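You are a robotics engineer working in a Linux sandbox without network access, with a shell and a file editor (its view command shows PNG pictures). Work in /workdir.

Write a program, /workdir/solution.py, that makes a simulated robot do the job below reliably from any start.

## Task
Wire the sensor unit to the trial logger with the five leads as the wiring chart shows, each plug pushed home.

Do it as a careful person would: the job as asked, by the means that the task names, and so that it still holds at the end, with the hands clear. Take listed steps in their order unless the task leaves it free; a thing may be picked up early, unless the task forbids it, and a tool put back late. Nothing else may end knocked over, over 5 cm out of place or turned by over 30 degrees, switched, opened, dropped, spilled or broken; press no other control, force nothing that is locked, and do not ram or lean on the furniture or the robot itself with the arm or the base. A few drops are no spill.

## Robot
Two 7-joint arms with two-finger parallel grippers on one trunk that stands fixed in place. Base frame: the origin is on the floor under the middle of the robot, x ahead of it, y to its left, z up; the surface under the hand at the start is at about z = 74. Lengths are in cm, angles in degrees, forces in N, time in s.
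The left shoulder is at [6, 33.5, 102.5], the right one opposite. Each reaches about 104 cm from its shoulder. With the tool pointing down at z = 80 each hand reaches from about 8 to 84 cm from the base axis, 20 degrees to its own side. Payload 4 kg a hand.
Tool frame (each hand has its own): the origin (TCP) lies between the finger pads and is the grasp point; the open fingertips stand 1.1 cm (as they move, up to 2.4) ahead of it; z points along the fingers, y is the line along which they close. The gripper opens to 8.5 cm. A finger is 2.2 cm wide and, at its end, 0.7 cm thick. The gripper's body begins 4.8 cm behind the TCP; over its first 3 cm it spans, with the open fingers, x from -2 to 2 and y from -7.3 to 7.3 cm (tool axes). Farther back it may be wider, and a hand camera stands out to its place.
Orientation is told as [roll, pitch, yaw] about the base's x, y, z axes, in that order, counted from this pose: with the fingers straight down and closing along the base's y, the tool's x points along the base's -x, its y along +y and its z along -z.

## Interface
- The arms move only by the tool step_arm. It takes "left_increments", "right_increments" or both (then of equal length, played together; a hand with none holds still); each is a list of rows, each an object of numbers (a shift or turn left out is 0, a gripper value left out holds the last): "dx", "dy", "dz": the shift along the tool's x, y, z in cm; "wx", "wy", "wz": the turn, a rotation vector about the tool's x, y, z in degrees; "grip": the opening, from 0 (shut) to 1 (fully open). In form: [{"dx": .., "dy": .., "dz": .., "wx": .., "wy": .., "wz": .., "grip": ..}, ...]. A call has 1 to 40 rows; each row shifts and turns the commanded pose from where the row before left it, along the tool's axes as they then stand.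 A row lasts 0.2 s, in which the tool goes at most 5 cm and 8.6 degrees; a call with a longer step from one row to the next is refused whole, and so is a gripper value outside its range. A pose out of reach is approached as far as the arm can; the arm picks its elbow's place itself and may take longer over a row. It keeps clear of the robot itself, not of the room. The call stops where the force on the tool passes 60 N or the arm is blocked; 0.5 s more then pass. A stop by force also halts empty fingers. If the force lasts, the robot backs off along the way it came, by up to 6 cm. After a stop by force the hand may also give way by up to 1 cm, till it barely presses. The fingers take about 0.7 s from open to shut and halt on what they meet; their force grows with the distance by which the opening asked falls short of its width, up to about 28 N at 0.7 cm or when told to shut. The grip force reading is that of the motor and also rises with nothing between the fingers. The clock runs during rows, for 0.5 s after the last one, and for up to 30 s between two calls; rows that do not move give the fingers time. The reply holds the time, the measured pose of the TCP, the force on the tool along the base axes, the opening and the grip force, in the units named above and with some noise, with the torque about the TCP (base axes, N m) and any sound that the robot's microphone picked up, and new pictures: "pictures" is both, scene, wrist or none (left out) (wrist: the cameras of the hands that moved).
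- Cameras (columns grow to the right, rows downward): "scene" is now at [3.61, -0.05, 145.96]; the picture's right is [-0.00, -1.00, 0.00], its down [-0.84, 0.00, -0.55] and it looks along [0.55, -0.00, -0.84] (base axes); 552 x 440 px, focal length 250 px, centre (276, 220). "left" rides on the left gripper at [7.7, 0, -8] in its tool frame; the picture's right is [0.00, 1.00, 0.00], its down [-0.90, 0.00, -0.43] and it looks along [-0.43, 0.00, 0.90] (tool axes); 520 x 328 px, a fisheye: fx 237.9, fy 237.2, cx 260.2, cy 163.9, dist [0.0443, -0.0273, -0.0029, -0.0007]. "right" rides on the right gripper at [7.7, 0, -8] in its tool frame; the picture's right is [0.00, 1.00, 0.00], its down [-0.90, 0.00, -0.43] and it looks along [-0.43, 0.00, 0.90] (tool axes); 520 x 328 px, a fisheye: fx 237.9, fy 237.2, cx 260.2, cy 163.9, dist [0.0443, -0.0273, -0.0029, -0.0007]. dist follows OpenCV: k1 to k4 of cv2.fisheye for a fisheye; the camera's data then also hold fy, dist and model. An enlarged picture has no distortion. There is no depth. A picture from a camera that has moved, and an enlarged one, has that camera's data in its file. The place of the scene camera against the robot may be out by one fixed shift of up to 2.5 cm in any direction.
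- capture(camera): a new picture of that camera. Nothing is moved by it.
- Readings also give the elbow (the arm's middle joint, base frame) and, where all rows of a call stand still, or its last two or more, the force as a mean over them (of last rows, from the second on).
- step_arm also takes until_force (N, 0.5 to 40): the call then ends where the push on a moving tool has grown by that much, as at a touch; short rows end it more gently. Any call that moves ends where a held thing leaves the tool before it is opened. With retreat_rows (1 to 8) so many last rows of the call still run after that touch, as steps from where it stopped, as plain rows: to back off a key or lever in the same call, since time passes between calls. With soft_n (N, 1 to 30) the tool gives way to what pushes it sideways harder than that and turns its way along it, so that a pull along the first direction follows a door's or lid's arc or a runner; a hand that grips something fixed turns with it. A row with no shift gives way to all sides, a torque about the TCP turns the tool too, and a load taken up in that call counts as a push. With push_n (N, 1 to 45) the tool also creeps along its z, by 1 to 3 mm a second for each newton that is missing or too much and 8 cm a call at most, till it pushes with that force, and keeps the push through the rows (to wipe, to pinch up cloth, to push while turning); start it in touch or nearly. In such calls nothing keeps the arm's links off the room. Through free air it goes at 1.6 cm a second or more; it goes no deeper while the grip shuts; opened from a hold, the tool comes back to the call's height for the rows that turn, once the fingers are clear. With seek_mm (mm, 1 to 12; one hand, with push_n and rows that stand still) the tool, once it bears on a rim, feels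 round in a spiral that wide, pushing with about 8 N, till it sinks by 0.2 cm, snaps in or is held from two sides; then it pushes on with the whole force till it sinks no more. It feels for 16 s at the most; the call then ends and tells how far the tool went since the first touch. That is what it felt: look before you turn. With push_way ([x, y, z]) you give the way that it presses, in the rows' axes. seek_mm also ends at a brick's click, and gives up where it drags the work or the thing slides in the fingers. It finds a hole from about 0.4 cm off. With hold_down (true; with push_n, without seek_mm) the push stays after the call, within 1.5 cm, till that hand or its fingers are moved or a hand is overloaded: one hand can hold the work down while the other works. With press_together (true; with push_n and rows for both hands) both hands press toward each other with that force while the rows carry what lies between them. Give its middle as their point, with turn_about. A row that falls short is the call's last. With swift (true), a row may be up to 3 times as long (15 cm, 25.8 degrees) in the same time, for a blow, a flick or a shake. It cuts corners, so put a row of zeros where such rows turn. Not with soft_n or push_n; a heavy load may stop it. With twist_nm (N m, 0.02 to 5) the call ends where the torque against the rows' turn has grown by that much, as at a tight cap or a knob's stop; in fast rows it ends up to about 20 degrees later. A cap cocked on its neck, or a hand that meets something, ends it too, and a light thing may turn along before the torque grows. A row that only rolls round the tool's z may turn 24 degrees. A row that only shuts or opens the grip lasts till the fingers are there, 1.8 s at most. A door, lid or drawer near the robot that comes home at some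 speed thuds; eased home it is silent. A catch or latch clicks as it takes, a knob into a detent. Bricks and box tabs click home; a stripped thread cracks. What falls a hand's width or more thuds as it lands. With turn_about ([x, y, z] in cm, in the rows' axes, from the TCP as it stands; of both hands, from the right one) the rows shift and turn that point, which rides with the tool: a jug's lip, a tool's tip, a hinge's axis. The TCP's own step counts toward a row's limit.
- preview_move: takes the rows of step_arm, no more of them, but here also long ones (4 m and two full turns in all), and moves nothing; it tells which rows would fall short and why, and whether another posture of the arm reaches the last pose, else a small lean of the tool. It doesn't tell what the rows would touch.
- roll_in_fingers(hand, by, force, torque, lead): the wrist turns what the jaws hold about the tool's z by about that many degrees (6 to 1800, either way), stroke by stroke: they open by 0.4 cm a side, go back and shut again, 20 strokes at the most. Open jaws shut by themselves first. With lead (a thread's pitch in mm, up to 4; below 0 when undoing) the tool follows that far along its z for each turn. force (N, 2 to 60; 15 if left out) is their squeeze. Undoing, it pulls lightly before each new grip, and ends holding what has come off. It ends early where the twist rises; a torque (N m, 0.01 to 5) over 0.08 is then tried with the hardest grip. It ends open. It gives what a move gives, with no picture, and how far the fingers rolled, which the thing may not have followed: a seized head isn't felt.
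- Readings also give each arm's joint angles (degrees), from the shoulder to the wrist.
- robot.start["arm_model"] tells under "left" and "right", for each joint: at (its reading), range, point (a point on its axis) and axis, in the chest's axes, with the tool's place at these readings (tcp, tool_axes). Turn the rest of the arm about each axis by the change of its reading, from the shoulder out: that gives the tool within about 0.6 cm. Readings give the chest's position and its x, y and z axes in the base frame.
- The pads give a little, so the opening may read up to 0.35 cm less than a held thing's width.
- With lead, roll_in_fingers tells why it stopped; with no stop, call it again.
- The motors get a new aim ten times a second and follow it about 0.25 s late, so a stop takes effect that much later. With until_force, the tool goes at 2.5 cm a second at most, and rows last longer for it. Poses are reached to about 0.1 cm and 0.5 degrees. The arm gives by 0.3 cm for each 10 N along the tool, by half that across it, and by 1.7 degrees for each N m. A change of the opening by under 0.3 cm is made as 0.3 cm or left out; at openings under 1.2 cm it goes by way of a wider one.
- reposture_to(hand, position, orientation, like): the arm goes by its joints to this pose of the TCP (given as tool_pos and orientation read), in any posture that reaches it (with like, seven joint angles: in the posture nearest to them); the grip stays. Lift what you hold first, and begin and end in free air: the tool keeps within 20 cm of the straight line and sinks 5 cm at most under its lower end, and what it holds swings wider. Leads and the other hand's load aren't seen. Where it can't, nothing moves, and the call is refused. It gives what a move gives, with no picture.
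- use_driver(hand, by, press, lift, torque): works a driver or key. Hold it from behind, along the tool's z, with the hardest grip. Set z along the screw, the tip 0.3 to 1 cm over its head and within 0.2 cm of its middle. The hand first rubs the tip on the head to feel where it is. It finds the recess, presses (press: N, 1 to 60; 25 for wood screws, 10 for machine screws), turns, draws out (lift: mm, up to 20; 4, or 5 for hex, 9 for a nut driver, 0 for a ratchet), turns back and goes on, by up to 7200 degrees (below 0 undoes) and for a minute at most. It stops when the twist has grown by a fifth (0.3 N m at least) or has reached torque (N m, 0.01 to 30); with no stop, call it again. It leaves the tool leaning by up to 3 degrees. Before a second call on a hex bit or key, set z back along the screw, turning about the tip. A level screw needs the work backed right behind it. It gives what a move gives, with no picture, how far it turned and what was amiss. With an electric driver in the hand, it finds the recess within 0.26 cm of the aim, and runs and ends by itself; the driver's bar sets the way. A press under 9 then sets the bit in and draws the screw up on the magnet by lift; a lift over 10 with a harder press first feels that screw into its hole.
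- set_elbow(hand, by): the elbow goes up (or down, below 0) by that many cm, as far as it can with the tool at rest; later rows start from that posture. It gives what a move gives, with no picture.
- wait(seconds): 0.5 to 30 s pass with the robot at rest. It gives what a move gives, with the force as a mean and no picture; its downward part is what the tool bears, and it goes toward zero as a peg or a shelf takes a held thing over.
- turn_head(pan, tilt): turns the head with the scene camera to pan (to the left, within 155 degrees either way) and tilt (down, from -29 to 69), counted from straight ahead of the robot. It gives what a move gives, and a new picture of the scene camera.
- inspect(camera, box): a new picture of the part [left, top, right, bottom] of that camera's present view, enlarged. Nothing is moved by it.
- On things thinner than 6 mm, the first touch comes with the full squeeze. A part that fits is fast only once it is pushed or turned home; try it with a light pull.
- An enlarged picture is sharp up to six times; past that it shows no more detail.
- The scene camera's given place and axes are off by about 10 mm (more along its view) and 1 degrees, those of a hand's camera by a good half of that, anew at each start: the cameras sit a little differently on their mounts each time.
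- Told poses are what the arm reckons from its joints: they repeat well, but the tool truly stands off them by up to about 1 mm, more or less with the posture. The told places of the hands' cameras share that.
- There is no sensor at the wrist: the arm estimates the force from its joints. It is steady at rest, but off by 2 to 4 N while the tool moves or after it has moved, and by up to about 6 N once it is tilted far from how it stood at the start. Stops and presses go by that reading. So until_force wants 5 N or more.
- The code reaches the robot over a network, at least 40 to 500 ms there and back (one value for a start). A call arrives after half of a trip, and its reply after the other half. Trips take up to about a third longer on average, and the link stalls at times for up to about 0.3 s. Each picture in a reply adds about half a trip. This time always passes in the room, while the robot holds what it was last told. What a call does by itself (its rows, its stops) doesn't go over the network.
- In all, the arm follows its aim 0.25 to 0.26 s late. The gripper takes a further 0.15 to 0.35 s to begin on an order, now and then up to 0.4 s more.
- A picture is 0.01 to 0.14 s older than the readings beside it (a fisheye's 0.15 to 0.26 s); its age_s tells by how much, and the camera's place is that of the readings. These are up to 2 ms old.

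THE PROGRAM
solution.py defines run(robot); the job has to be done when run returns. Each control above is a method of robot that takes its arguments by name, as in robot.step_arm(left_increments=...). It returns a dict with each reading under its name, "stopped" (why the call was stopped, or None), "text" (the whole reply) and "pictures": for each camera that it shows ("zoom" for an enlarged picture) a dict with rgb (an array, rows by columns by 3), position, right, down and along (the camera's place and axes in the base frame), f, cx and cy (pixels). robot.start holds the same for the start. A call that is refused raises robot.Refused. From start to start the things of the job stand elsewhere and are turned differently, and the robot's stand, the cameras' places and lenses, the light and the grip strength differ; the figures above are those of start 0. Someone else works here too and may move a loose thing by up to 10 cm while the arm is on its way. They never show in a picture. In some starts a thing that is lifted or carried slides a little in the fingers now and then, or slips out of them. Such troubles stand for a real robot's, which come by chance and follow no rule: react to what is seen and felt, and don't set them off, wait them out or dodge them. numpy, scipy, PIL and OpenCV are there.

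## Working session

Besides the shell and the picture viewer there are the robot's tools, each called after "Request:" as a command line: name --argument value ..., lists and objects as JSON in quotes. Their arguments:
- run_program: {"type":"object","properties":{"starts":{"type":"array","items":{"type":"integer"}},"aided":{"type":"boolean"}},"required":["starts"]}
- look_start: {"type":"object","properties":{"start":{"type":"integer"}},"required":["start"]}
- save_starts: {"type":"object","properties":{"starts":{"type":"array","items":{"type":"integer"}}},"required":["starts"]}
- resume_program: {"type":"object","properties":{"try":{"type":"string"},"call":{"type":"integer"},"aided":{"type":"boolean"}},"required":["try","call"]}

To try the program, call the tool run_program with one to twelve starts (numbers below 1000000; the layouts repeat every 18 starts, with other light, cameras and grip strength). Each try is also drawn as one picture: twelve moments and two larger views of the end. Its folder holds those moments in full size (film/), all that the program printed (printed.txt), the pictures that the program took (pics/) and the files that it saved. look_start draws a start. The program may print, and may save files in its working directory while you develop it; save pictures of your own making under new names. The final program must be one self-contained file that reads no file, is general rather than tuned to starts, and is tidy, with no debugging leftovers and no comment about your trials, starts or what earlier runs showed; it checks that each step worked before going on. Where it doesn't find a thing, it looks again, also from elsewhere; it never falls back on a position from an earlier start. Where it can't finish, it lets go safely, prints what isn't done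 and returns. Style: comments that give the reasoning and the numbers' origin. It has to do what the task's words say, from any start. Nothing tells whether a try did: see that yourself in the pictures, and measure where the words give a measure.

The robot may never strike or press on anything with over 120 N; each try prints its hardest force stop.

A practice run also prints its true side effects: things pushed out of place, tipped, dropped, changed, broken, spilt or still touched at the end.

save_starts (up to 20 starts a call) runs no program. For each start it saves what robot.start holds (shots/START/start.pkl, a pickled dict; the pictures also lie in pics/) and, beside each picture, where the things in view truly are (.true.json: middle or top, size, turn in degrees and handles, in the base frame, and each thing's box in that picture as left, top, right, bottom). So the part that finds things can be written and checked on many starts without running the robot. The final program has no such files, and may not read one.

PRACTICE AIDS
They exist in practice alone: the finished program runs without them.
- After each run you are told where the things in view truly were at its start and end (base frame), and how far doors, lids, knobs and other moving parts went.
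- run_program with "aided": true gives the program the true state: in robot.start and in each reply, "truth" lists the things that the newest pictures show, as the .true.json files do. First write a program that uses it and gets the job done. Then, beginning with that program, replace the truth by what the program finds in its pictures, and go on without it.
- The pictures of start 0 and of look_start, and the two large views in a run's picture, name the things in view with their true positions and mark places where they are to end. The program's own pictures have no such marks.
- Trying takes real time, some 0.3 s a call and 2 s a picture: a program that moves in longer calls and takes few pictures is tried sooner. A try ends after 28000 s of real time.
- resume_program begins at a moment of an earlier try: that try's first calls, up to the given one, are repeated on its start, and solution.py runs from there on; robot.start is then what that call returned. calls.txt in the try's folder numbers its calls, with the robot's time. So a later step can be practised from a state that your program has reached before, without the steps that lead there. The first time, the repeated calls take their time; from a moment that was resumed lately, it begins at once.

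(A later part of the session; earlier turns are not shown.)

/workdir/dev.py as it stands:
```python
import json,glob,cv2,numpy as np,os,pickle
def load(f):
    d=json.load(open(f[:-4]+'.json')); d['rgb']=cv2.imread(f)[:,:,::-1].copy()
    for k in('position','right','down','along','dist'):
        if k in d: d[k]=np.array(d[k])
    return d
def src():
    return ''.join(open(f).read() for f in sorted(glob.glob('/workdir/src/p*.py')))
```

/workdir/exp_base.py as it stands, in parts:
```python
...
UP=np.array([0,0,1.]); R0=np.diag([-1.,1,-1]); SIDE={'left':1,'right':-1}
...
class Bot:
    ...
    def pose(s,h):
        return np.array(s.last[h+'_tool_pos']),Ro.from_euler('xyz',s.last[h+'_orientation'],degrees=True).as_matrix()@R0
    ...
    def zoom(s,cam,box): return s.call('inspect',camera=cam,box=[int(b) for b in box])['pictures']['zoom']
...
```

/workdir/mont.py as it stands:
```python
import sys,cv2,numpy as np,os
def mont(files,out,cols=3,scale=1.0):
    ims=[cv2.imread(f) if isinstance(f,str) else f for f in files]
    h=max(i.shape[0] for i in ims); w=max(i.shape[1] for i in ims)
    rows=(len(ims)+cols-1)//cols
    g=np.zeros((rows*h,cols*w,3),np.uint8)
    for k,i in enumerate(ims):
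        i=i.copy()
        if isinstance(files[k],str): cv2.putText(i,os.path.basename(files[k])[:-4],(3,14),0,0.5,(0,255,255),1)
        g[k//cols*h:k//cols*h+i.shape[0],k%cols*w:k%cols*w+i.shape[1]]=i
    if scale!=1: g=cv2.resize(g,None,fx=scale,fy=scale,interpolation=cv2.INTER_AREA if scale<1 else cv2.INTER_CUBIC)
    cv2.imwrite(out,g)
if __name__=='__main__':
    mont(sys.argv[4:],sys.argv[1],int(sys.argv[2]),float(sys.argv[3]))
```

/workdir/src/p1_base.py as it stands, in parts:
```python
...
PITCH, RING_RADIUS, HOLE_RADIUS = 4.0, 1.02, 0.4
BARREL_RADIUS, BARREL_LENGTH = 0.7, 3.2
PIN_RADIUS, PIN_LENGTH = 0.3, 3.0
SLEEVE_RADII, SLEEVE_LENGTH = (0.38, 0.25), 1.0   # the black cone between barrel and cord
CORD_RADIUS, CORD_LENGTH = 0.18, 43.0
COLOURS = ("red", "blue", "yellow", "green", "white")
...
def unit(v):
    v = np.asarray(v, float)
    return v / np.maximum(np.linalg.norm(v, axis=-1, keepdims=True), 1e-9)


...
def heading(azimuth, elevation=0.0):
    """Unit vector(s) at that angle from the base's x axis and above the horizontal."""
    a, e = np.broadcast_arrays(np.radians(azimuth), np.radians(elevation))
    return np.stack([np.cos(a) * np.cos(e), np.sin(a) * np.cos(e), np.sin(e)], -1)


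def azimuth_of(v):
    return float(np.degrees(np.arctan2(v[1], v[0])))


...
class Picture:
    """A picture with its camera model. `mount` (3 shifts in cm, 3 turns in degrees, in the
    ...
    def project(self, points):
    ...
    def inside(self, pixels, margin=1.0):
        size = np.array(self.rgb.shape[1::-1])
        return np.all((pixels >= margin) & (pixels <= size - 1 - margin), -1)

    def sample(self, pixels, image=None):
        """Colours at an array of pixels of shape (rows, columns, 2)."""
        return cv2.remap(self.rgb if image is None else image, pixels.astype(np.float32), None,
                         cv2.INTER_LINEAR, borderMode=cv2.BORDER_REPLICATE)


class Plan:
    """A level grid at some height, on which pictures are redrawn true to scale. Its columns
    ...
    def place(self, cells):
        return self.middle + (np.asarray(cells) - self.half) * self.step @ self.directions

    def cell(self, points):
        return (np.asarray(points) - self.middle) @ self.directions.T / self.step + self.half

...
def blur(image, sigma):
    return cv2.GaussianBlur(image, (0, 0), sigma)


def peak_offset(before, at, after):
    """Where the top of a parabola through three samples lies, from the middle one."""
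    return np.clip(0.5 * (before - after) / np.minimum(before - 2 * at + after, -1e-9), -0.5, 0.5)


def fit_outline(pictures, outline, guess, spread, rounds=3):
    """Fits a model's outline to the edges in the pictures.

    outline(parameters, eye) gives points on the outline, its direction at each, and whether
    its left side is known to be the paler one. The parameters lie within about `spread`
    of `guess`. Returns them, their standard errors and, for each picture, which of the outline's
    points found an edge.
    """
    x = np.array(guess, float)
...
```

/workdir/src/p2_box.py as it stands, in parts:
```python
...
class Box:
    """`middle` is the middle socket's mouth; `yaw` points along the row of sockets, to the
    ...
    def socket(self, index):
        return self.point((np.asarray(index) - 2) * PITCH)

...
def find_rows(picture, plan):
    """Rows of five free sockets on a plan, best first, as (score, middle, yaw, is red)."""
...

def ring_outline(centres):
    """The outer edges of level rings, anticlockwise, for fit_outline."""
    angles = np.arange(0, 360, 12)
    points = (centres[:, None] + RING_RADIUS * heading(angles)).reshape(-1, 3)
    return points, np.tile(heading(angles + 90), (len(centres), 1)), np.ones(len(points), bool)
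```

View /workdir/v/a.png

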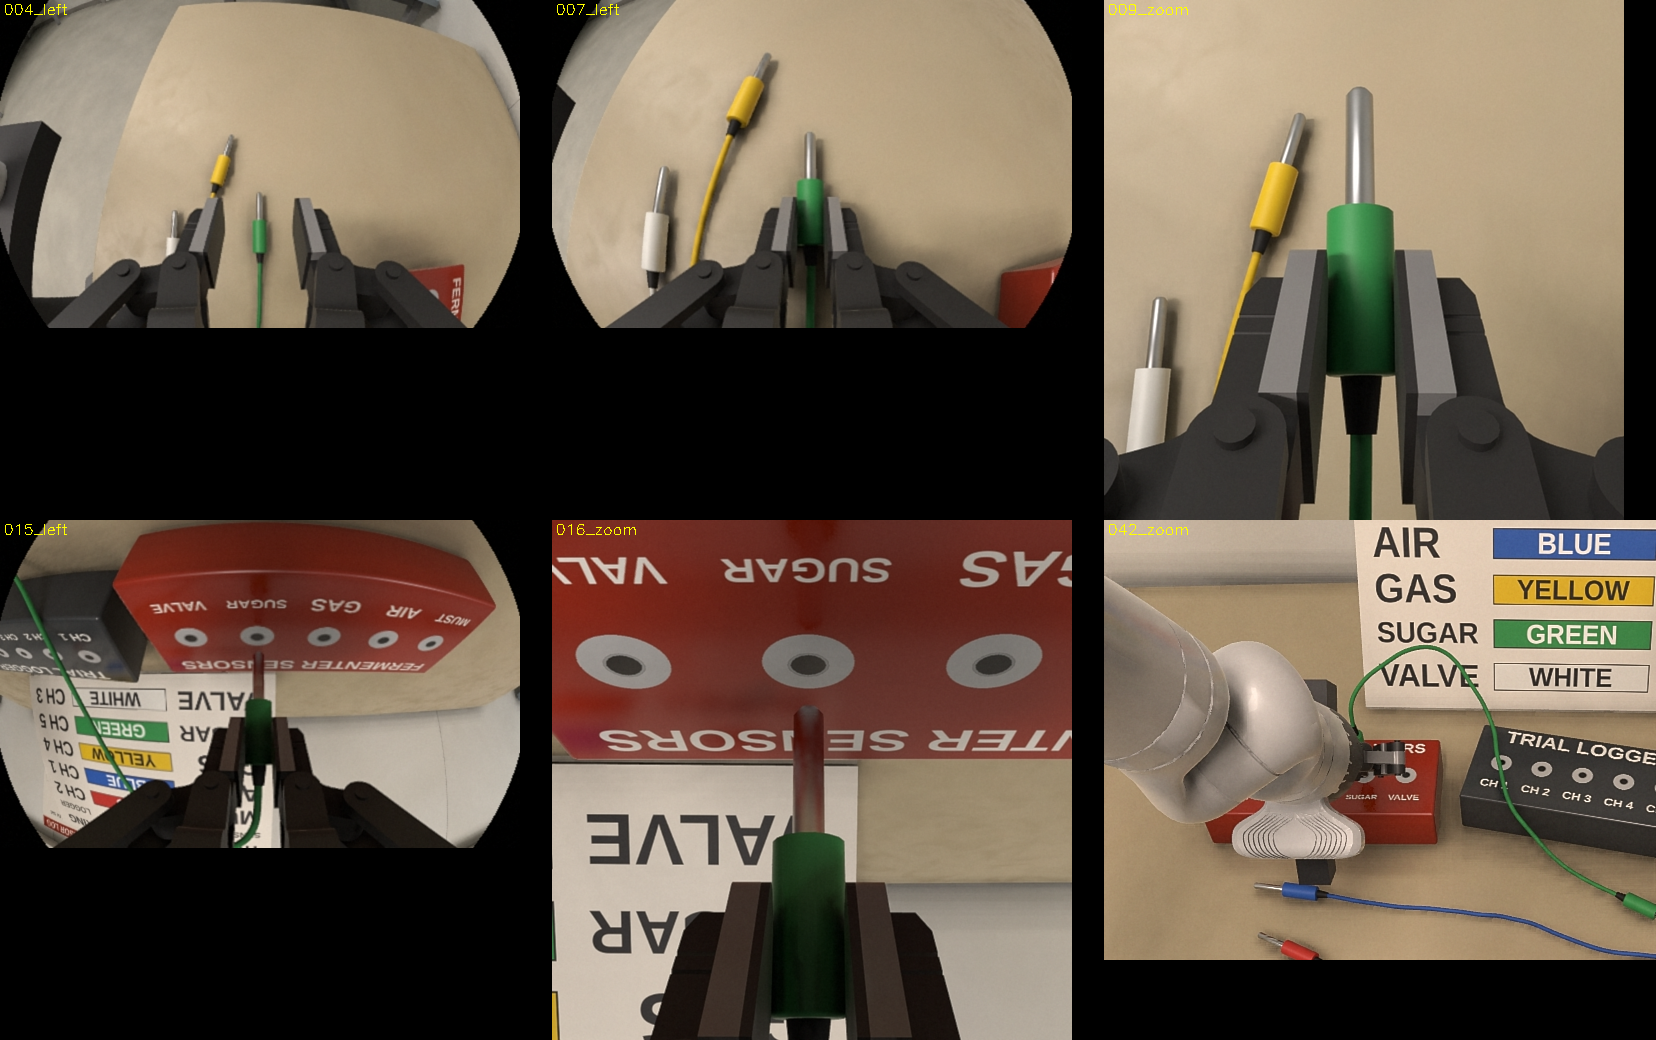

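```bash
cd /workdir && cat > src/p3_plug.py <<'EOF'


# ---------------------------------------------------------------------------
# Plugs and cords
# ---------------------------------------------------------------------------
TIP = BARREL_LENGTH / 2 + PIN_LENGTH      # from the barrel's middle


class Plug:
    """`middle` is the middle of the barrel and `axis` points from there to the pin's tip."""

    def __init__(self, colour, middle, axis):
        self.colour, self.middle, self.axis = colour, np.array(middle, float), unit(axis)

    def at(self, along):
        return self.middle + np.asarray(along, float)[..., None] * self.axis

    def outline(self, eye):
        """The edges of pin, barrel and sleeve as seen from `eye`, for fit_outline."""
        to_eye = eye - self.middle
        near = to_eye - (to_eye @ self.axis) * self.axis
        gap, near = np.linalg.norm(near), unit(near)
        across = np.cross(self.axis, near)
        half, points, directions = BARREL_LENGTH / 2, [], []
        for ends, radii, count in (((-half + 0.15, half - 0.15), (BARREL_RADIUS,) * 2, 14),
                                   ((half + 0.5, TIP - 0.4), (PIN_RADIUS,) * 2, 9),
                                   ((-half - 0.4, -half - SLEEVE_LENGTH + 0.1), (0.33, 0.27), 3)):
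            radius = np.linspace(*radii, count)[:, None]
            for side in (-1, 1):
                points.append(self.at(np.linspace(*ends, count)) + radius * (side * across + radius / gap * near))
                directions.append(np.tile(self.axis, (count, 1)))
        # Of an end that faces the eye, the far half of the rim is the outline; else the near half.
        for along, radius, angles in ((half, BARREL_RADIUS, [-62, -52, -43, -35, 35, 43, 52, 62]),
                                      (-half, BARREL_RADIUS, [-66, -58, -50, -42, 42, 50, 58, 66]),
                                      (TIP, TIP_RADIUS, [-40, -20, 0, 20, 40])):
            rim = near * (-1 if (to_eye @ self.axis - along) * along > 0 else 1)
            cos, sin, _ = heading(angles).T[..., None]
            points.append(self.at(along) + radius * (cos * rim + sin * across))
            directions.append(cos * across - sin * rim)
        points = np.vstack(points)
        return points, np.vstack(directions), np.zeros(len(points), bool)


def fit_plug(pictures, plug, shifts, turns):
    """Refines a plug's pose. It may be off by the three `shifts` (vectors, cm) and the two
    `turns` (rotation vectors, degrees). Also returns the share of its outline that was seen."""
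    def posed(x):
        turn = Rotation.from_rotvec(x[3:] @ np.array(turns), degrees=True)
        return Plug(plug.colour, plug.middle + x[:3] @ np.array(shifts), turn.apply(plug.axis))

    x, _, found = fit_outline(pictures, lambda x, eye: posed(x).outline(eye), np.zeros(5), np.ones(5))
    return posed(x), min(f.mean() for f in found)


# Each lead's colour beside that of the table top, which cancels light and colour cast: with
# l = log(colour / table), the values are l(red) - l(green), l(blue) - l(green) and the largest l.
TINTS = {"red": (0.85, 0.08, 0.0), "blue": (-0.45, 0.72, 0.25), "yellow": (0.09, -0.94, 0.17),
         "green": (-0.73, -0.30, -0.1), "white": (-0.08, 0.16, 0.55)}


def colour_maps(rgb, table):
    """For each lead, how much of its colour each cell has (0 to 1); also how black it is."""
    level = np.log((rgb + 4) / (table + 4))
    hue = level[..., [0, 2]] - level[..., 1:2]
    light = level.max(-1)
    maps = {}
    for colour, tint in TINTS.items():
        tint = np.float32(tint[:2])
        if colour == "white":
            maps[colour] = (np.clip(level[..., 2] / 0.25 - 0.6, 0, 1)
                            * np.clip(3 - np.linalg.norm(hue - tint, axis=-1) / 0.12, 0, 1))
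        else:
            share = hue @ tint / (tint @ tint)
            astray = np.linalg.norm(hue - share[..., None] * tint, axis=-1) / np.maximum(share, 0.1)
            maps[colour] = (np.clip(share / 0.35 - 0.7, 0, 1) * np.clip(3 - astray / 0.2, 0, 1)
                            * np.clip(light / 0.3 + 4, 0, 1))
    maps["black"] = np.clip(-light / 0.6 - 0.5, 0, 1)
    return {name: values.astype(np.float32) for name, values in maps.items()}


def find_plugs(plan, maps, colour):
    """Plugs of that colour that lie on the plan, best first, as (score, plug). A plug is a
    barrel-sized patch with none of its colour beside it or ahead, and a black sleeve behind."""
    own = maps[colour]
    blobs = blur(own, 0.55 / plan.step) - blur(own, 1.6 / plan.step)
    size = 2 * int(1.2 / plan.step) + 1
    rows, columns = np.nonzero((blobs == cv2.dilate(blobs, np.ones((size, size), np.uint8))) & (blobs > 0.17))
    azimuths = np.arange(0, 360, 5.0)
    shifts = np.array([(x, y, 0) for x in np.arange(-0.6, 0.7, 0.2) for y in np.arange(-0.6, 0.7, 0.2)])
    found = []
    for k in np.argsort(-blobs[rows, columns])[:25]:
        middles = plan.place((columns[k], rows[k])) + shifts

        def mean(image, alongs, acrosses):
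            along, across = (g.ravel()[:, None] for g in np.meshgrid(alongs, acrosses))
            offsets = along * heading(azimuths)[:, None] + across * heading(azimuths + 90)[:, None]
            cells = plan.cell(middles[:, None, None] + offsets).astype(np.float32)
            return cv2.remap(image, cells.reshape(-1, len(along), 2), None, cv2.INTER_LINEAR).mean(1)

        body = np.linspace(-1.35, 1.35, 5)
        score = (mean(own, body, [-0.45, 0, 0.45]) - mean(own, body, [-1.15, 1.15]) - mean(own, [2.1, 2.6], [-0.5, 0.5])
                 - 0.5 * mean(own, [-2.1], [-0.4, 0, 0.4]) + 0.5 * mean(maps["black"], [-1.95, -2.3], [-0.1, 0.1])
                 + 0.2 * (mean(own, [-3.0, -3.5, -4.0], [0]) - mean(own, [3.0, 3.5, 4.0], [0]))) / 1.7
        shift, azimuth = divmod(int(score.argmax()), len(azimuths))
        found.append((float(score.max()), Plug(colour, middles[shift], heading(azimuths[azimuth]))))
    kept = []
    for score, plug in sorted(found, key=lambda item: -item[0]):
        if all(np.linalg.norm(plug.middle - other.middle) > 2 for _, other in kept):
            kept.append((score, plug))
    return kept
EOF
sed -i 's/^PIN_RADIUS, PIN_LENGTH = 0.3, 3.0/PIN_RADIUS, PIN_LENGTH, TIP_RADIUS = 0.3, 3.0, 0.15/' src/p1_base.py
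cat > t_plug.py <<'EOF'
from dev import *
exec(src())
import time
from mont import mont
ims=[]
def draw(pic,plug,found=None,k=2):
    im=cv2.resize(pic.rgb[:,:,::-1].astype(np.uint8),None,fx=k,fy=k,interpolation=cv2.INTER_CUBIC)
    px=pic.project(plug.outline(pic.position)[0])
    for p in px: cv2.circle(im,tuple(np.round((p+0.5)*k-0.5).astype(int)),1,(255,0,255),-1)
    c=((pic.project(plug.at(1.0))+0.5)*k).astype(int)
    im=cv2.copyMakeBorder(im,400,400,400,400,0)
    return im[c[1]:c[1]+800,c[0]+250:c[0]+550]
for f in ['runs/003_start0/pics/009_zoom.png','runs/004_start0/pics/016_zoom.png','runs/003_start0/pics/007_left.png','runs/004_start0/pics/015_left.png']:
    pic=Picture(load(f))
    r,d,a=pic.axes
    R=np.c_[-0.9016*d-0.4325*a, r, -0.4325*d+0.9016*a]; p=pic.position-R@[7.7,0,-8]
    t=np.radians(48); ax=np.array([np.cos(t),0,np.sin(t)]); seat=np.array([-1.1,0,2.35])+0.55*np.array([np.sin(t),0,-np.cos(t)])
    g=Plug('green',p+R@(seat+0.8*ax),R@ax); n=np.cross(ax,[0,1,0])
    t0=time.time(); pl,q=fit_plug([pic],g,[R@ax*0.6,R@n*0.4,R[:,1]*0.4],[R[:,1]*6,R@n*2])
    A=R.T@pl.axis
    print(f,'%.2fs'%(time.time()-t0),q,(R.T@(pl.middle-p)).round(2),(R.T@(pl.at(TIP)-p)).round(2),'pitch %.1f yaw %.1f'%(np.degrees(np.arctan2(A[2],A[0])),np.degrees(A[1])))
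    ims.append(draw(pic,pl,k=2 if 'zoom' in f else 5))
mont(ims,'v/a.png',4)
for run in sorted(glob.glob('runs/010*')):
    zs=[f for f in sorted(glob.glob(run+'/pics/*zoom.png'))][2:4]
    plan=Plan([50,0,74.7],-90,(60,32),0.125); t0=time.time()
    rgb,seen=plan.draw([Picture(load(f)) for f in zs])
    core=(np.abs(plan.points[...,0]-50)<15)&(np.abs(plan.points[...,1])<40)&seen
    maps=colour_maps(rgb,np.median(rgb[core],0))
    print(run,[(c,[round(s,2) for s,_ in find_plugs(plan,maps,c)[:4]]) for c in COLOURS],'%.1f'%(time.time()-t0))
EOF
python3 t_plug.py; grep -h "step_arm\|reposture" runs/010_start18/printed.txt runs/010_start30/printed.txt | cut -c1-200 | head -12; cat feas.py | head -50
```

```text
runs/003_start0/pics/009_zoom.png 0.04s 0.7808219178082192 [-0.1  -0.08  2.06] [ 3.44 -0.11  4.99] pitch 39.7 yaw -0.3
runs/004_start0/pics/016_zoom.png 0.03s 0.7808219178082192 [ 0.05 -0.08  2.11] [ 3.33 -0.08  5.33] pitch 44.4 yaw 0.0
runs/003_start0/pics/007_left.png 0.03s 0.8082191780821918 [-0.08 -0.09  2.4 ] [ 3.2  -0.04  5.62] pitch 44.5 yaw 0.6
runs/004_start0/pics/015_left.png 0.03s 0.9726027397260274 [ 0.17 -0.08  1.82] [ 3.38 -0.1   5.13] pitch 45.9 yaw -0.2
runs/010_start18 [('red', [0.99, 0.99, 0.48, 0.47]), ('blue', [0.99, 0.99, 0.49, 0.38]), ('yellow', [1.0, 0.98, 0.61, 0.36]), ('green', [1.0, 0.99, 0.61, 0.26]), ('white', [0.92, 0.91, 0.6, 0.5])] 1.6
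runs/010_start19 [('red', [1.0, 0.99, 0.56, 0.35]), ('blue', [0.99, 0.96, 0.58, 0.41]), ('yellow', [1.0, 0.98, 0.59, 0.52]), ('green', [0.99, 0.98, 0.23, 0.22]), ('white', [0.99, 0.91, 0.61, 0.59])] 1.5
runs/010_start20 [('red', [0.99, 0.97, 0.49, 0.38]), ('blue', [0.98, 0.97, 0.4, 0.4]), ('yellow', [0.98, 0.96, 0.58, 0.55]), ('green', [0.99, 0.99, 0.25, 0.24]), ('white', [0.97, 0.95, 0.59, 0.58])] 1.6
runs/010_start30 [('red', [1.0, 1.0, 0.54, 0.48]), ('blue', [0.99, 0.98, 0.61, 0.61]), ('yellow', [0.99, 0.97, 0.57, 0.34]), ('green', [0.99, 0.98, 0.57, 0.23]), ('white', [0.86, 0.79, 0.57, 0.52])] 1.2
step_arm 3.1 left [36.06, 53.99, 104.02] [-1.502e+02 -1.000e-01] F [-0.9, -2.4, -0.1] w 8.53 0.1 q [-70  13 -43  97   9  74 176] 
step_arm 3.1 right [36.04, -53.89, 104.02] [1.502e+02 1.000e-01] F [1.6, 0.1, -1.5] w 8.53 0.0 q [-75  15 -51  97  12  74 172] 
step_arm 7.2 left [58.19, 16.28, 92.81] [-168.   -14.9] F [0.2, 0.6, 1.1] w 8.53 0.0 q [ -2  36 -39  90  40  56 117] 
step_arm 11.3 left [64.77, 20.54, 94.19] [-78.2  25.3] F [-0.4, -0.2, 2.2] w 8.53 0.0 q [-17  45 -33  72  -1  60  73] 
step_arm 15.1 left [57.3, 15.85, 92.21] [12.1 45.2] F [0.3, -1.6, 1.6] w 8.53 0.1 q [ 78  40  62 120 -47   5   0] 
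step_arm 18.3 left [66.03, 14.28, 94.25] [101.7  25.2] F [0.7, -2.0, 1.0] w 8.53 0.1 q [  34   72   76   15  -48  116 -112] 
step_arm 21.6 left [56.34, 17.26, 89.26] [182.2 -30.2] F [0.5, 0.0, 1.9] w 8.53 0.1 q [  75   63   94  116  -85   59 -134] 
step_arm 25.0 left [36.19, 54.01, 104.08] [89.7 10.1] F [0.5, -1.7, 0.6] w 8.53 0.0 q [ 42  18  90 104 -12  68 -39] 
step_arm 28.7 right [63.65, -9.72, 92.88] [191.6 -15.2] F [0.0, -1.7, -1.0] w 8.53 0.1 q [  0  46 -46  76  43  60 140] 
step_arm 32.8 right [71.51, -11.01, 94.14] [102.2  24.6] F [0.8, -1.2, -1.5] w 8.53 0.0 q [  1  67 -42  24  14  93  84] 
step_arm 36.0 right [62.56, -9.6, 92.31] [11.7 45. ] F [-0.8, 2.2, -1.7] w 8.53 0.1 q [ 40  30  17 114 -26  -6  10] 
step_arm 39.5 right [69.34, -5.24, 93.97] [-68.7  27.8] F [0.4, -0.2, -1.3] w 8.53 0.1 q [ 37  74  73   2 -44 110 -95] ['right hand out of reach, approached as far as the arm can: row 11 (row 11: join
from kin import *
st=pickle.load(open('shots/0/start.pkl','rb'))
L=Arm(st,'left')
print(np.round(np.linalg.norm(np.diff(np.vstack([L.pt,L.tcp]),axis=0),axis=1),2))
Z=np.array([0,0,1.])
def pick(az,th,opt):
    a=np.array([np.cos(np.radians(az)),np.sin(np.radians(az)),0]); t=np.radians(th)
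    z=-Z*np.cos(t)+a*np.sin(t); x=(Z*np.sin(t)+a*np.cos(t))*(1 if opt=='A' else -1)
    return np.c_[x,np.cross(z,x),z]
def ins(az,th,opt):
    h=np.array([np.cos(np.radians(az)),np.sin(np.radians(az)),0]); t=np.radians(th)
    z=h*np.cos(t)-Z*np.sin(t); x=(Z*np.cos(t)+h*np.sin(t))*(-1 if opt=='A' else 1)
    return np.c_[x,np.cross(z,x),z]
rng=np.random.default_rng(0)
def best(p,R):
    out=[]
    for k in range(10):
        q0=L.at+rng.normal(size=7)*[20,15,25,15,60,20,0]; q0[6]=rng.uniform(-170,170)
        q=L.ik(np.array(p,float),R,np.clip(q0,L.rng[:,0]+3,L.rng[:,1]-3))
        if q is not None:
            P=L.fk(q)[2]
            if P[3,2]>95 and q[5]>0: out.append((np.min(np.minimum(q-L.rng[:,0],L.rng[:,1]-q)),q,P[3]))
    if not out: return '   --'
    m,q,e=max(out,key=lambda o:o[0]); return '%3d %s e%s'%(m,np.round(q).astype(int),np.round(e).astype(int))
for opt,th in [('A',45),('B',25)]:
    print(opt,th)
    for x in (25,42,60):
        for y in (10,28,45):
            print(' pick',x,y,best([x,y,77],pick(90,th,opt)))
    for x in (25,42,60):
        for y in (-5,-20,-38):
            print(' pick opp',x,y,best([x,y,77],pick(-90,th,opt)))
    for x in (54,72):
        for y in (-20,0,18,35):
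            print(' ins',x,y,[best([x,y,82],ins(az,th,opt)) for az in (0,-30)])
```

View /workdir/v/a.png

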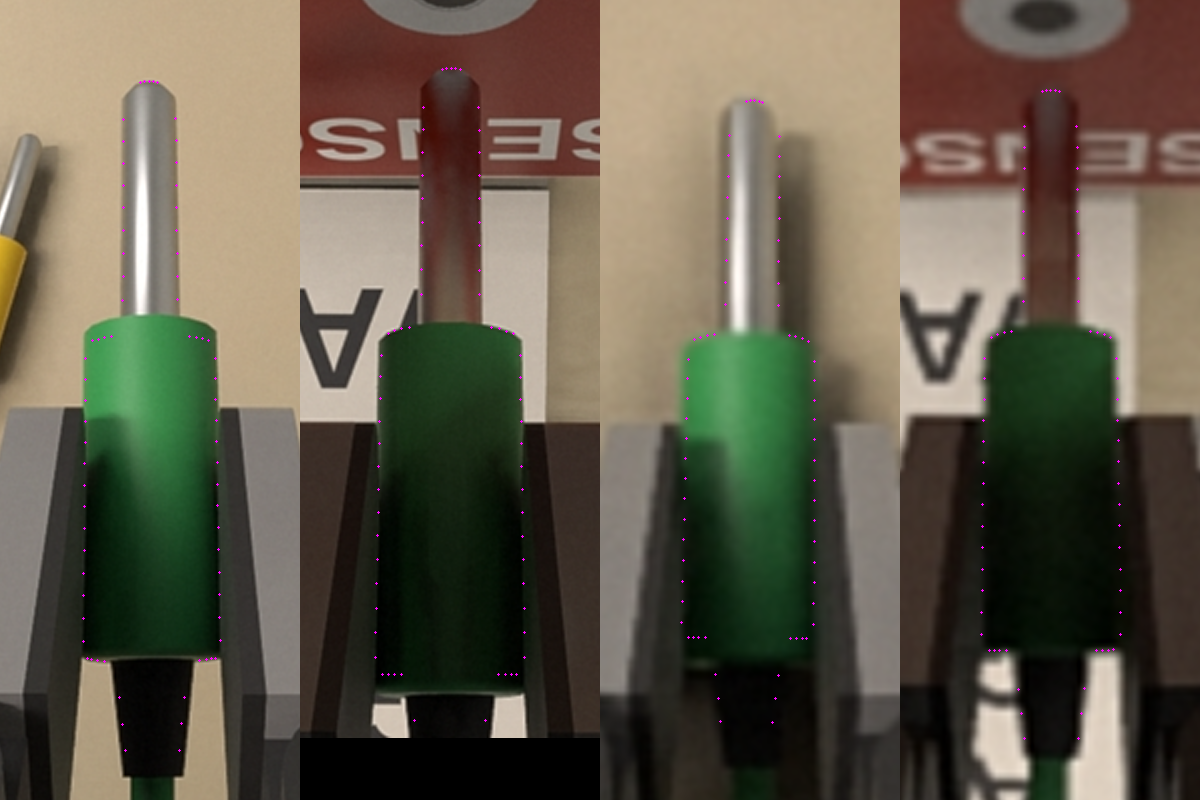

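```bash
cd /workdir && cat >> src/p2_box.py <<'EOF'


def sight_rings(picture, box):
    """The pixel of each free socket's middle, for a box that is known to about 0.2 cm in
    this picture. Gives (socket index, pixel) pairs."""
    sightings = []
    for index in range(5):
        near = box.socket(index)
        if not picture.inside(picture.project(near + RING_RADIUS * heading([0, 90, 180, 270])), 4).all():
            continue

        def ring(x, _):
            angles = np.arange(0, 360, 12)
            return near + [x[0], x[1], 0] + x[2] * heading(angles), heading(angles + 90), np.ones(30, bool)

        x, _, found = fit_outline([picture], ring, [0, 0, RING_RADIUS], [0.2, 0.2, 0.06])
        if found[0].mean() > 0.75:
            sightings.append((index, picture.project(near + [x[0], x[1], 0])))
    return sightings
EOF
python3 - <<'EOF'
import re
s=open('/workdir/src/p2_box.py').read()
i=s.index('def ring_outline'); j=s.index('def sight_rings')
open('/workdir/src/p2_box.py','w').write(s[:i]+s[j:])
EOF
cat > t_ring.py <<'EOF'
from dev import *
exec(src())
import time
from mont import mont
ims=[]
for run in sorted(glob.glob('runs/010*')):
    fs=sorted(glob.glob(run+'/pics/*.png'))
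    sc=Picture(load(fs[3])); t=time.time()
    rows=find_rows(sc,Plan([62,0,78.8],-90,(60,32),0.2))
    zs=[f for f in fs if 'zoom' in f]
    rows=find_rows(Picture(load(zs[0])),Plan((rows[0][1]+rows[1][1])/2,-90,(32,20),0.15))
    rows.sort(key=lambda r:not r[3])
    for k,hand in enumerate(SIDE):
        obs=[]; F=zs[4+5*k:9+5*k]
        for f in F:
            pic=Picture(load(f))
            r=find_rows(pic,Plan(rows[k][1],-90,(15,12),0.12))[0]
            obs+=[(pic.data,i,uv) for i,uv in sight_rings(pic,Box('',r[1],r[2]))]
        def res(x):
            return np.r_[np.ravel([Picture({**d,'rgb':d['rgb'][:1,:1]},x[:6]).project(Box('',x[6:9],x[9]).socket(i))-uv for d,i,uv in obs]),x[:6]/0.6*0.5]
        s=least_squares(res,np.r_[np.zeros(6),rows[k][1],rows[k][2]])
        print('   ',hand,len(obs),'mount',s.x[:6].round(2),'box',s.x[6:].round(3),'rms %.2f'%np.sqrt(np.mean(s.fun[:-6]**2)))
        pics=[Picture(load(f),s.x[:6]) for f in F]
        for pic in pics[1:4:2]:
            plan=Plan(s.x[6:9]*[1,1,0]+[-10,0,s.x[8]-4.1],-90,(25,20),0.1)
            rgb,seen=plan.draw([pic]); maps=colour_maps(rgb,np.median(rgb[seen&(plan.points[...,0]<s.x[6]-9)],0))
            for c in COLOURS:
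                for sc_,pl in find_plugs(plan,maps,c)[:1]:
                    if sc_>0.9 and pic.inside(pic.project(pl.at([-3,5]))).all():
                        pl,q=fit_plug([pic],pl,[pl.axis*0.2,np.cross(UP,pl.axis)*0.2,UP*0.01],[UP*3,np.cross(UP,pl.axis)*0.1])
                        im=Plan(pl.middle,azimuth_of(pl.axis),(5.5,1.2),0.02).draw([pic])[0][:,:,::-1].astype(np.uint8).copy()
                        for a in np.arange(-3,5.1,1): cv2.line(im,(int(275+a*50),0),(int(275+a*50),14),(0,0,0),1)
                        cv2.putText(im,'%.0f'%np.degrees(np.arcsin(unit(pic.position-pl.middle)@pl.axis)),(3,110),0,0.5,(0,0,0),1)
                        ims.append(im)
mont(ims[:12],'v/a.png',2,1.5)
EOF
python3 t_ring.py
```

```text
    left 25 mount [ 0.03 -0.53 -0.31  0.02 -0.28  1.34] box [ 71.652  17.116  78.819 -91.001] rms 0.63
    right 25 mount [ 0.68 -0.01 -0.4  -0.64  0.02  0.16] box [  70.791   -7.948   78.793 -103.892] rms 0.74
    left 25 mount [ 0.48 -0.11 -0.81 -0.2  -0.4   0.19] box [ 56.027   8.24   78.725 -96.72 ] rms 0.60
    right 25 mount [ 0.    0.35  0.94 -0.16 -0.92  0.68] box [ 57.162 -17.14   78.831 -92.084] rms 0.75
    left 24 mount [ 0.05 -0.02 -0.43 -0.38  0.27  0.17] box [ 59.768  18.375  78.818 -92.139] rms 0.28
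    right 24 mount [ -3.63   5.23   0.05  -7.29 -11.21  39.69] box [ 63.187  -4.604  77.472 -37.699] rms 14.20
    left 23 mount [ 0.18 -0.25  0.72 -0.46 -0.12 -0.36] box [ 56.709  26.633  78.707 -94.585] rms 0.23
    right 25 mount [-0.21 -0.36  0.48  0.02 -0.57  0.26] box [  56.621    1.642   78.928 -105.911] rms 0.25
```

View /workdir/v/a.png

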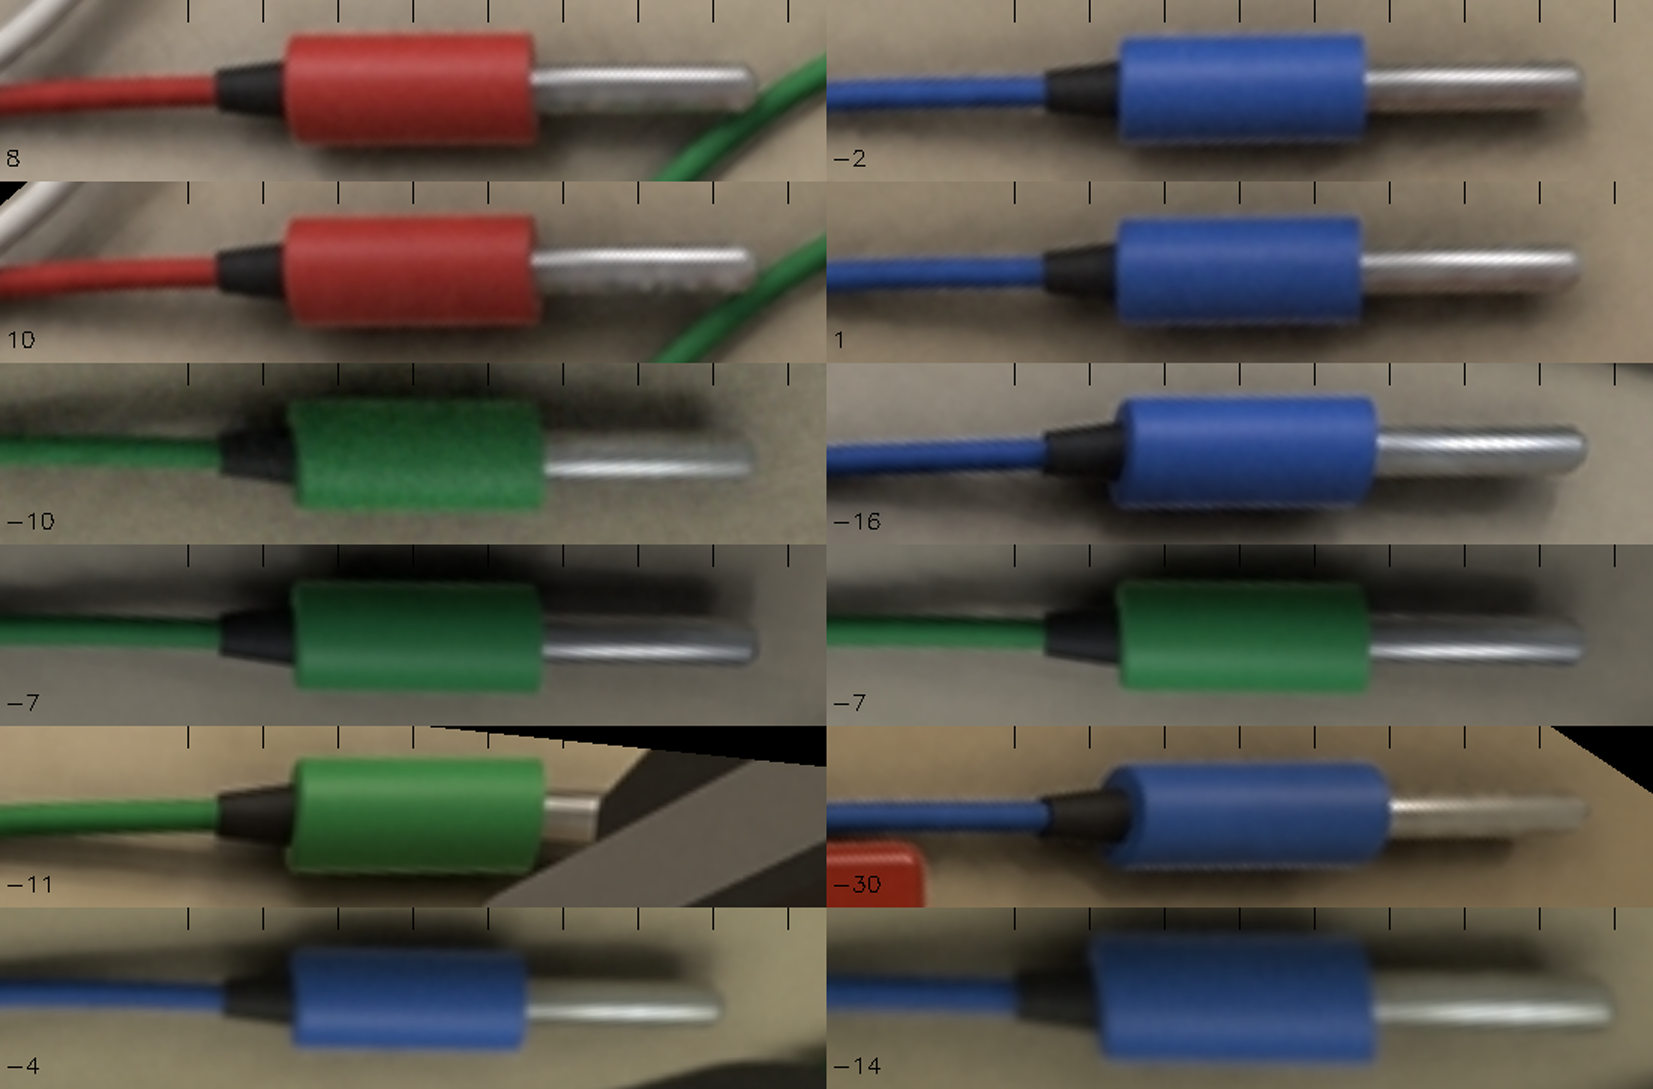

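```bash
cd /workdir && python3 - <<'EOF'
s=open('src/p1_base.py').read()
i=s.index('def fit_outline')
s=s[:i]+'''def evolve(merit, spread, members=240, generations=45):
    """The best parameters within about `spread` of zero, by differential evolution."""
    random = np.random.default_rng(0)
    flock = random.normal(size=(members, len(spread))) * spread * np.linspace(0, 1.3, members)[:, None] ** 0.5
    scores = merit(flock)
    for _ in range(generations):
        a, b, c = flock[random.integers(members, size=(3, members))]
        leaders = flock[np.argsort(-scores)[random.integers(members // 4, size=members)]]
        trials = np.where(random.random(flock.shape) < 0.6, (a + leaders) / 2 + 0.6 * (b - c), flock)
        new = merit(trials)
        flock[new > scores] = trials[new > scores]
        scores = np.maximum(scores, new)
    return flock[scores.argmax()]


def edge_strength(picture, pixels, normals, reach, paler):
    """How sharply the colour changes along each normal, up to `reach` pixels either way."""
    line = pixels[:, None] + np.arange(-reach - 1, reach + 2)[:, None] * normals[:, None]
    beside = (normals[:, ::-1] * [1, -1])[:, None]
    profile = sum(picture.sample(line + k * beside) for k in (-1.5, -0.5, 0.5, 1.5)) / 4   # quiets the grain
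    change = (profile[:, :-2] - profile[:, 2:]) / np.sqrt(profile[:, 1:-1].mean(2, keepdims=True) + 20)
    strength = np.maximum(change[..., 1:].mean(2) * 1.7, 0) if paler else np.linalg.norm(change, axis=2)
    return cv2.GaussianBlur(strength.astype(np.float32), (5, 1), 0.9) * picture.inside(line[:, 1:-1])


def fit_outline(pictures, outline, spread, paler=False):
    """Fits a model's outline to the edges in the pictures.

    outline(parameters, eye) gives points on the outline and its direction at each; `paler`
    says that its left side is the paler one. The parameters lie within about `spread` of zero.
    Returns them and, for each picture, which of the outline's points lie on an edge.
    """
    spread = np.asarray(spread, float)
    x = np.zeros(len(spread))                      # in units of the spread
    for width in (1.0, 0.4, 0.12):
        views, slopes = [], []
        for picture in pictures:
            points, directions = outline(x * spread, picture.position)
            pixels = picture.project(points)
            normals = unit(picture.project(points + 0.01 * directions) - pixels)[:, ::-1] * [-1, 1]
            views.append((picture, pixels, normals))
            # How far each point moves across its edge as each parameter changes.
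            moved = [picture.project(outline((x + d) * spread, picture.position)[0]) for d in 1e-3 * np.eye(len(x))]
            slopes.append(np.stack([((m - pixels) * normals).sum(1) / 1e-3 for m in moved], 1))
        slope = np.vstack(slopes)
        reach = int(np.clip(2.5 * width * np.linalg.norm(slope, axis=1).max(), 6, 90))
        strength = np.vstack([edge_strength(*view, reach, paler) for view in views])
        rows = np.arange(len(strength))
        # Strong edges count little more than weak ones, or print behind would outweigh the outline.
        edges = np.zeros_like(strength)
        inner = strength[:, 1:-1]
        edges[:, 1:-1] = np.tanh(inner / 2) * ((inner >= strength[:, :-2]) & (inner > strength[:, 2:]) & (inner > 0.4))
        tolerance = max(1.2, reach / 22)
        offsets = np.arange(2 * reach + 1)
        nearness = np.exp(-0.5 * ((offsets[:, None] - offsets) / tolerance) ** 2)
        merit = (edges[:, :, None] * nearness).max(1)

        def score(steps):
            at = np.clip(np.round(steps @ slope.T).astype(int) + reach, 0, 2 * reach)
            return merit[rows, at].sum(1) - 0.5 * ((x + steps) ** 2).sum(1)

        step = evolve(score, np.full(len(x), width))
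        # Polish: least squares on the nearest edges, with those that do not fit weighted down.
        for tolerance in (2.5, 2.0, 1.5, 1.5):
            expected = slope @ step + reach
            nearest = (np.exp(-0.5 * ((offsets - expected[:, None]) / tolerance) ** 2) * edges).argmax(1)
            nearest = np.clip(nearest, 1, 2 * reach - 1)
            error = nearest + peak_offset(*(strength[rows, nearest + k] for k in (-1, 0, 1))) - expected
            weight = edges[rows, nearest] * np.maximum(0, 1 - (error / (2 * tolerance)) ** 2) ** 2
            normal = slope.T @ (slope * weight[:, None]) + np.eye(len(x))
            step = step + np.linalg.solve(normal, slope.T @ (weight * error) - x - step)
        x = x + step
    return x * spread, (weight > 0.1).reshape(len(pictures), -1)
'''
open('src/p1_base.py','w').write(s)
s=open('src/p2_box.py').read()
i=s.index('        def ring(x, _):'); j=s.index('        if found[0].mean()')
s=s[:i]+'''        def ring(x, _):
            angles = np.arange(0, 360, 12)
            return near + [x[0], x[1], 0] + (RING_RADIUS + x[2]) * heading(angles), heading(angles + 90)

        x, found = fit_outline([picture], ring, [0.2, 0.2, 0.06], paler=True)
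'''+s[j:].replace('found[0].mean()','found.mean()')
open('src/p2_box.py','w').write(s)
s=open('src/p3_plug.py').read()
i=s.index('    def outline'); j=s.index('def fit_plug')
s=s[:i]+'''    def outline(self, eye):
        """The edges of pin, barrel and sleeve as seen from `eye`, for fit_outline."""
        to_eye = eye - self.middle
        near = to_eye - (to_eye @ self.axis) * self.axis
        gap, near = np.linalg.norm(near), unit(near)
        across = np.cross(self.axis, near)
        half, points, directions = BARREL_LENGTH / 2, [], []
        tail = -half - SLEEVE_LENGTH
        for ends, radii, count in (((-half + 0.15, half - 0.15), (BARREL_RADIUS,) * 2, 14),
                                   ((half + 0.5, TIP - 0.4), (PIN_RADIUS,) * 2, 9),
                                   ((-half - 0.2, tail + 0.2), (0.38, 0.30), 3)):
            radius = np.linspace(*radii, count)[:, None]
            for side in (-1, 1):
                points.append(self.at(np.linspace(*ends, count)) + radius * (side * across + radius / gap * near))
                directions.append(np.tile(self.axis, (count, 1)))
        # An end that faces the eye shows the far half of its rim, and the foot of what stands on
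        # it; an end that faces away shows the near half of its rim.
        for along, radius, foot, outer, inner in ((half, BARREL_RADIUS, PIN_RADIUS, (35, 45, 55), (5, 15)),
                                                  (-half, BARREL_RADIUS, SLEEVE_RADIUS, (45, 52, 59), (6, 18)),
                                                  (tail, 0.27, CORD_RADIUS, (), (6, 18, 30)),
                                                  (TIP, TIP_RADIUS, None, (6, 18, 30, 42), ())):
            facing = (to_eye @ self.axis - along) * along > 0
            for angles, rim, size in ((outer, -near if facing else near, radius),
                                      (inner, near, foot if facing else radius)):
                if angles:
                    cos, sin, _ = heading(np.outer([-1, 1], angles).ravel()).T[..., None]
                    points.append(self.at(along) + size * (cos * rim + sin * across))
                    directions.append(cos * across - sin * rim)
        return np.vstack(points), np.vstack(directions)


'''+s[j:]
s=s.replace('''x, _, found = fit_outline(pictures, lambda x, eye: posed(x).outline(eye), np.zeros(5), np.ones(5))
    return posed(x), min(f.mean() for f in found)''','''x, found = fit_outline(pictures, lambda x, eye: posed(x).outline(eye), np.ones(5))
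    return posed(x), found.mean(1).min()''')
open('src/p3_plug.py','w').write(s)
s=open('src/p1_base.py').read()
s=s.replace("SLEEVE_RADII, SLEEVE_LENGTH = (0.38, 0.25), 1.0 ","SLEEVE_RADIUS, SLEEVE_LENGTH = 0.4, 1.0 ")
open('src/p1_base.py','w').write(s)
EOF
sed -i '/^for run in sorted/,$d' t_plug.py; python3 t_plug.py; grep -A1 -h "step_arm" runs/004_start0/printed.txt | cut -c1-200 | head -12
```

```text
runs/003_start0/pics/009_zoom.png 0.11s 0.9302325581395349 [ 0.34 -0.07  1.57] [ 3.43 -0.12  4.98] pitch 47.8 yaw -0.6
runs/004_start0/pics/016_zoom.png 0.07s 0.8372093023255814 [ 0.31 -0.05  1.63] [ 3.43 -0.09  5.01] pitch 47.3 yaw -0.5
runs/003_start0/pics/007_left.png 0.04s 0.9651162790697675 [ 0.32 -0.09  1.6 ] [ 3.39 -0.06  5.03] pitch 48.1 yaw 0.4
runs/004_start0/pics/015_left.png 0.04s 0.9883720930232558 [ 0.25 -0.08  1.69] [ 3.46 -0.1   4.99] pitch 45.8 yaw -0.2
step_arm 32.2 left [69.78, 13.36, 93.22] [-0.1, -41.9, -2.0] F [1.6, -0.5, 1.3] w 1.36 27.6 q [50.0, 39.1, 41.9, 98.8, -50.5, 13.2, -156.6] None ["left joints allow a turn about the tool's z of: [360.
step_arm 35.1 left [69.82, 13.2, 86.26] [-0.1, -42.0, -2.0] F [2.0, 0.2, 3.0] w 1.36 27.9 q [37.8, 42.5, 21.8, 101.4, -54.6, -1.9, -149.4] None ["left joints allow a turn about the tool's z of: [360.0
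[{'name': 'green plug', 'centre': [71.6, 13.2, 83.4], 'size': [1.4, 1.4, 7.2], 'yaw': -13.0, 'tilt': 1, 'foot_top_z': [79.8, 87.1]}, {'name': 'green plug', 'centre': [57.7, -13.6, 74.7], 'size': [1.4,
```

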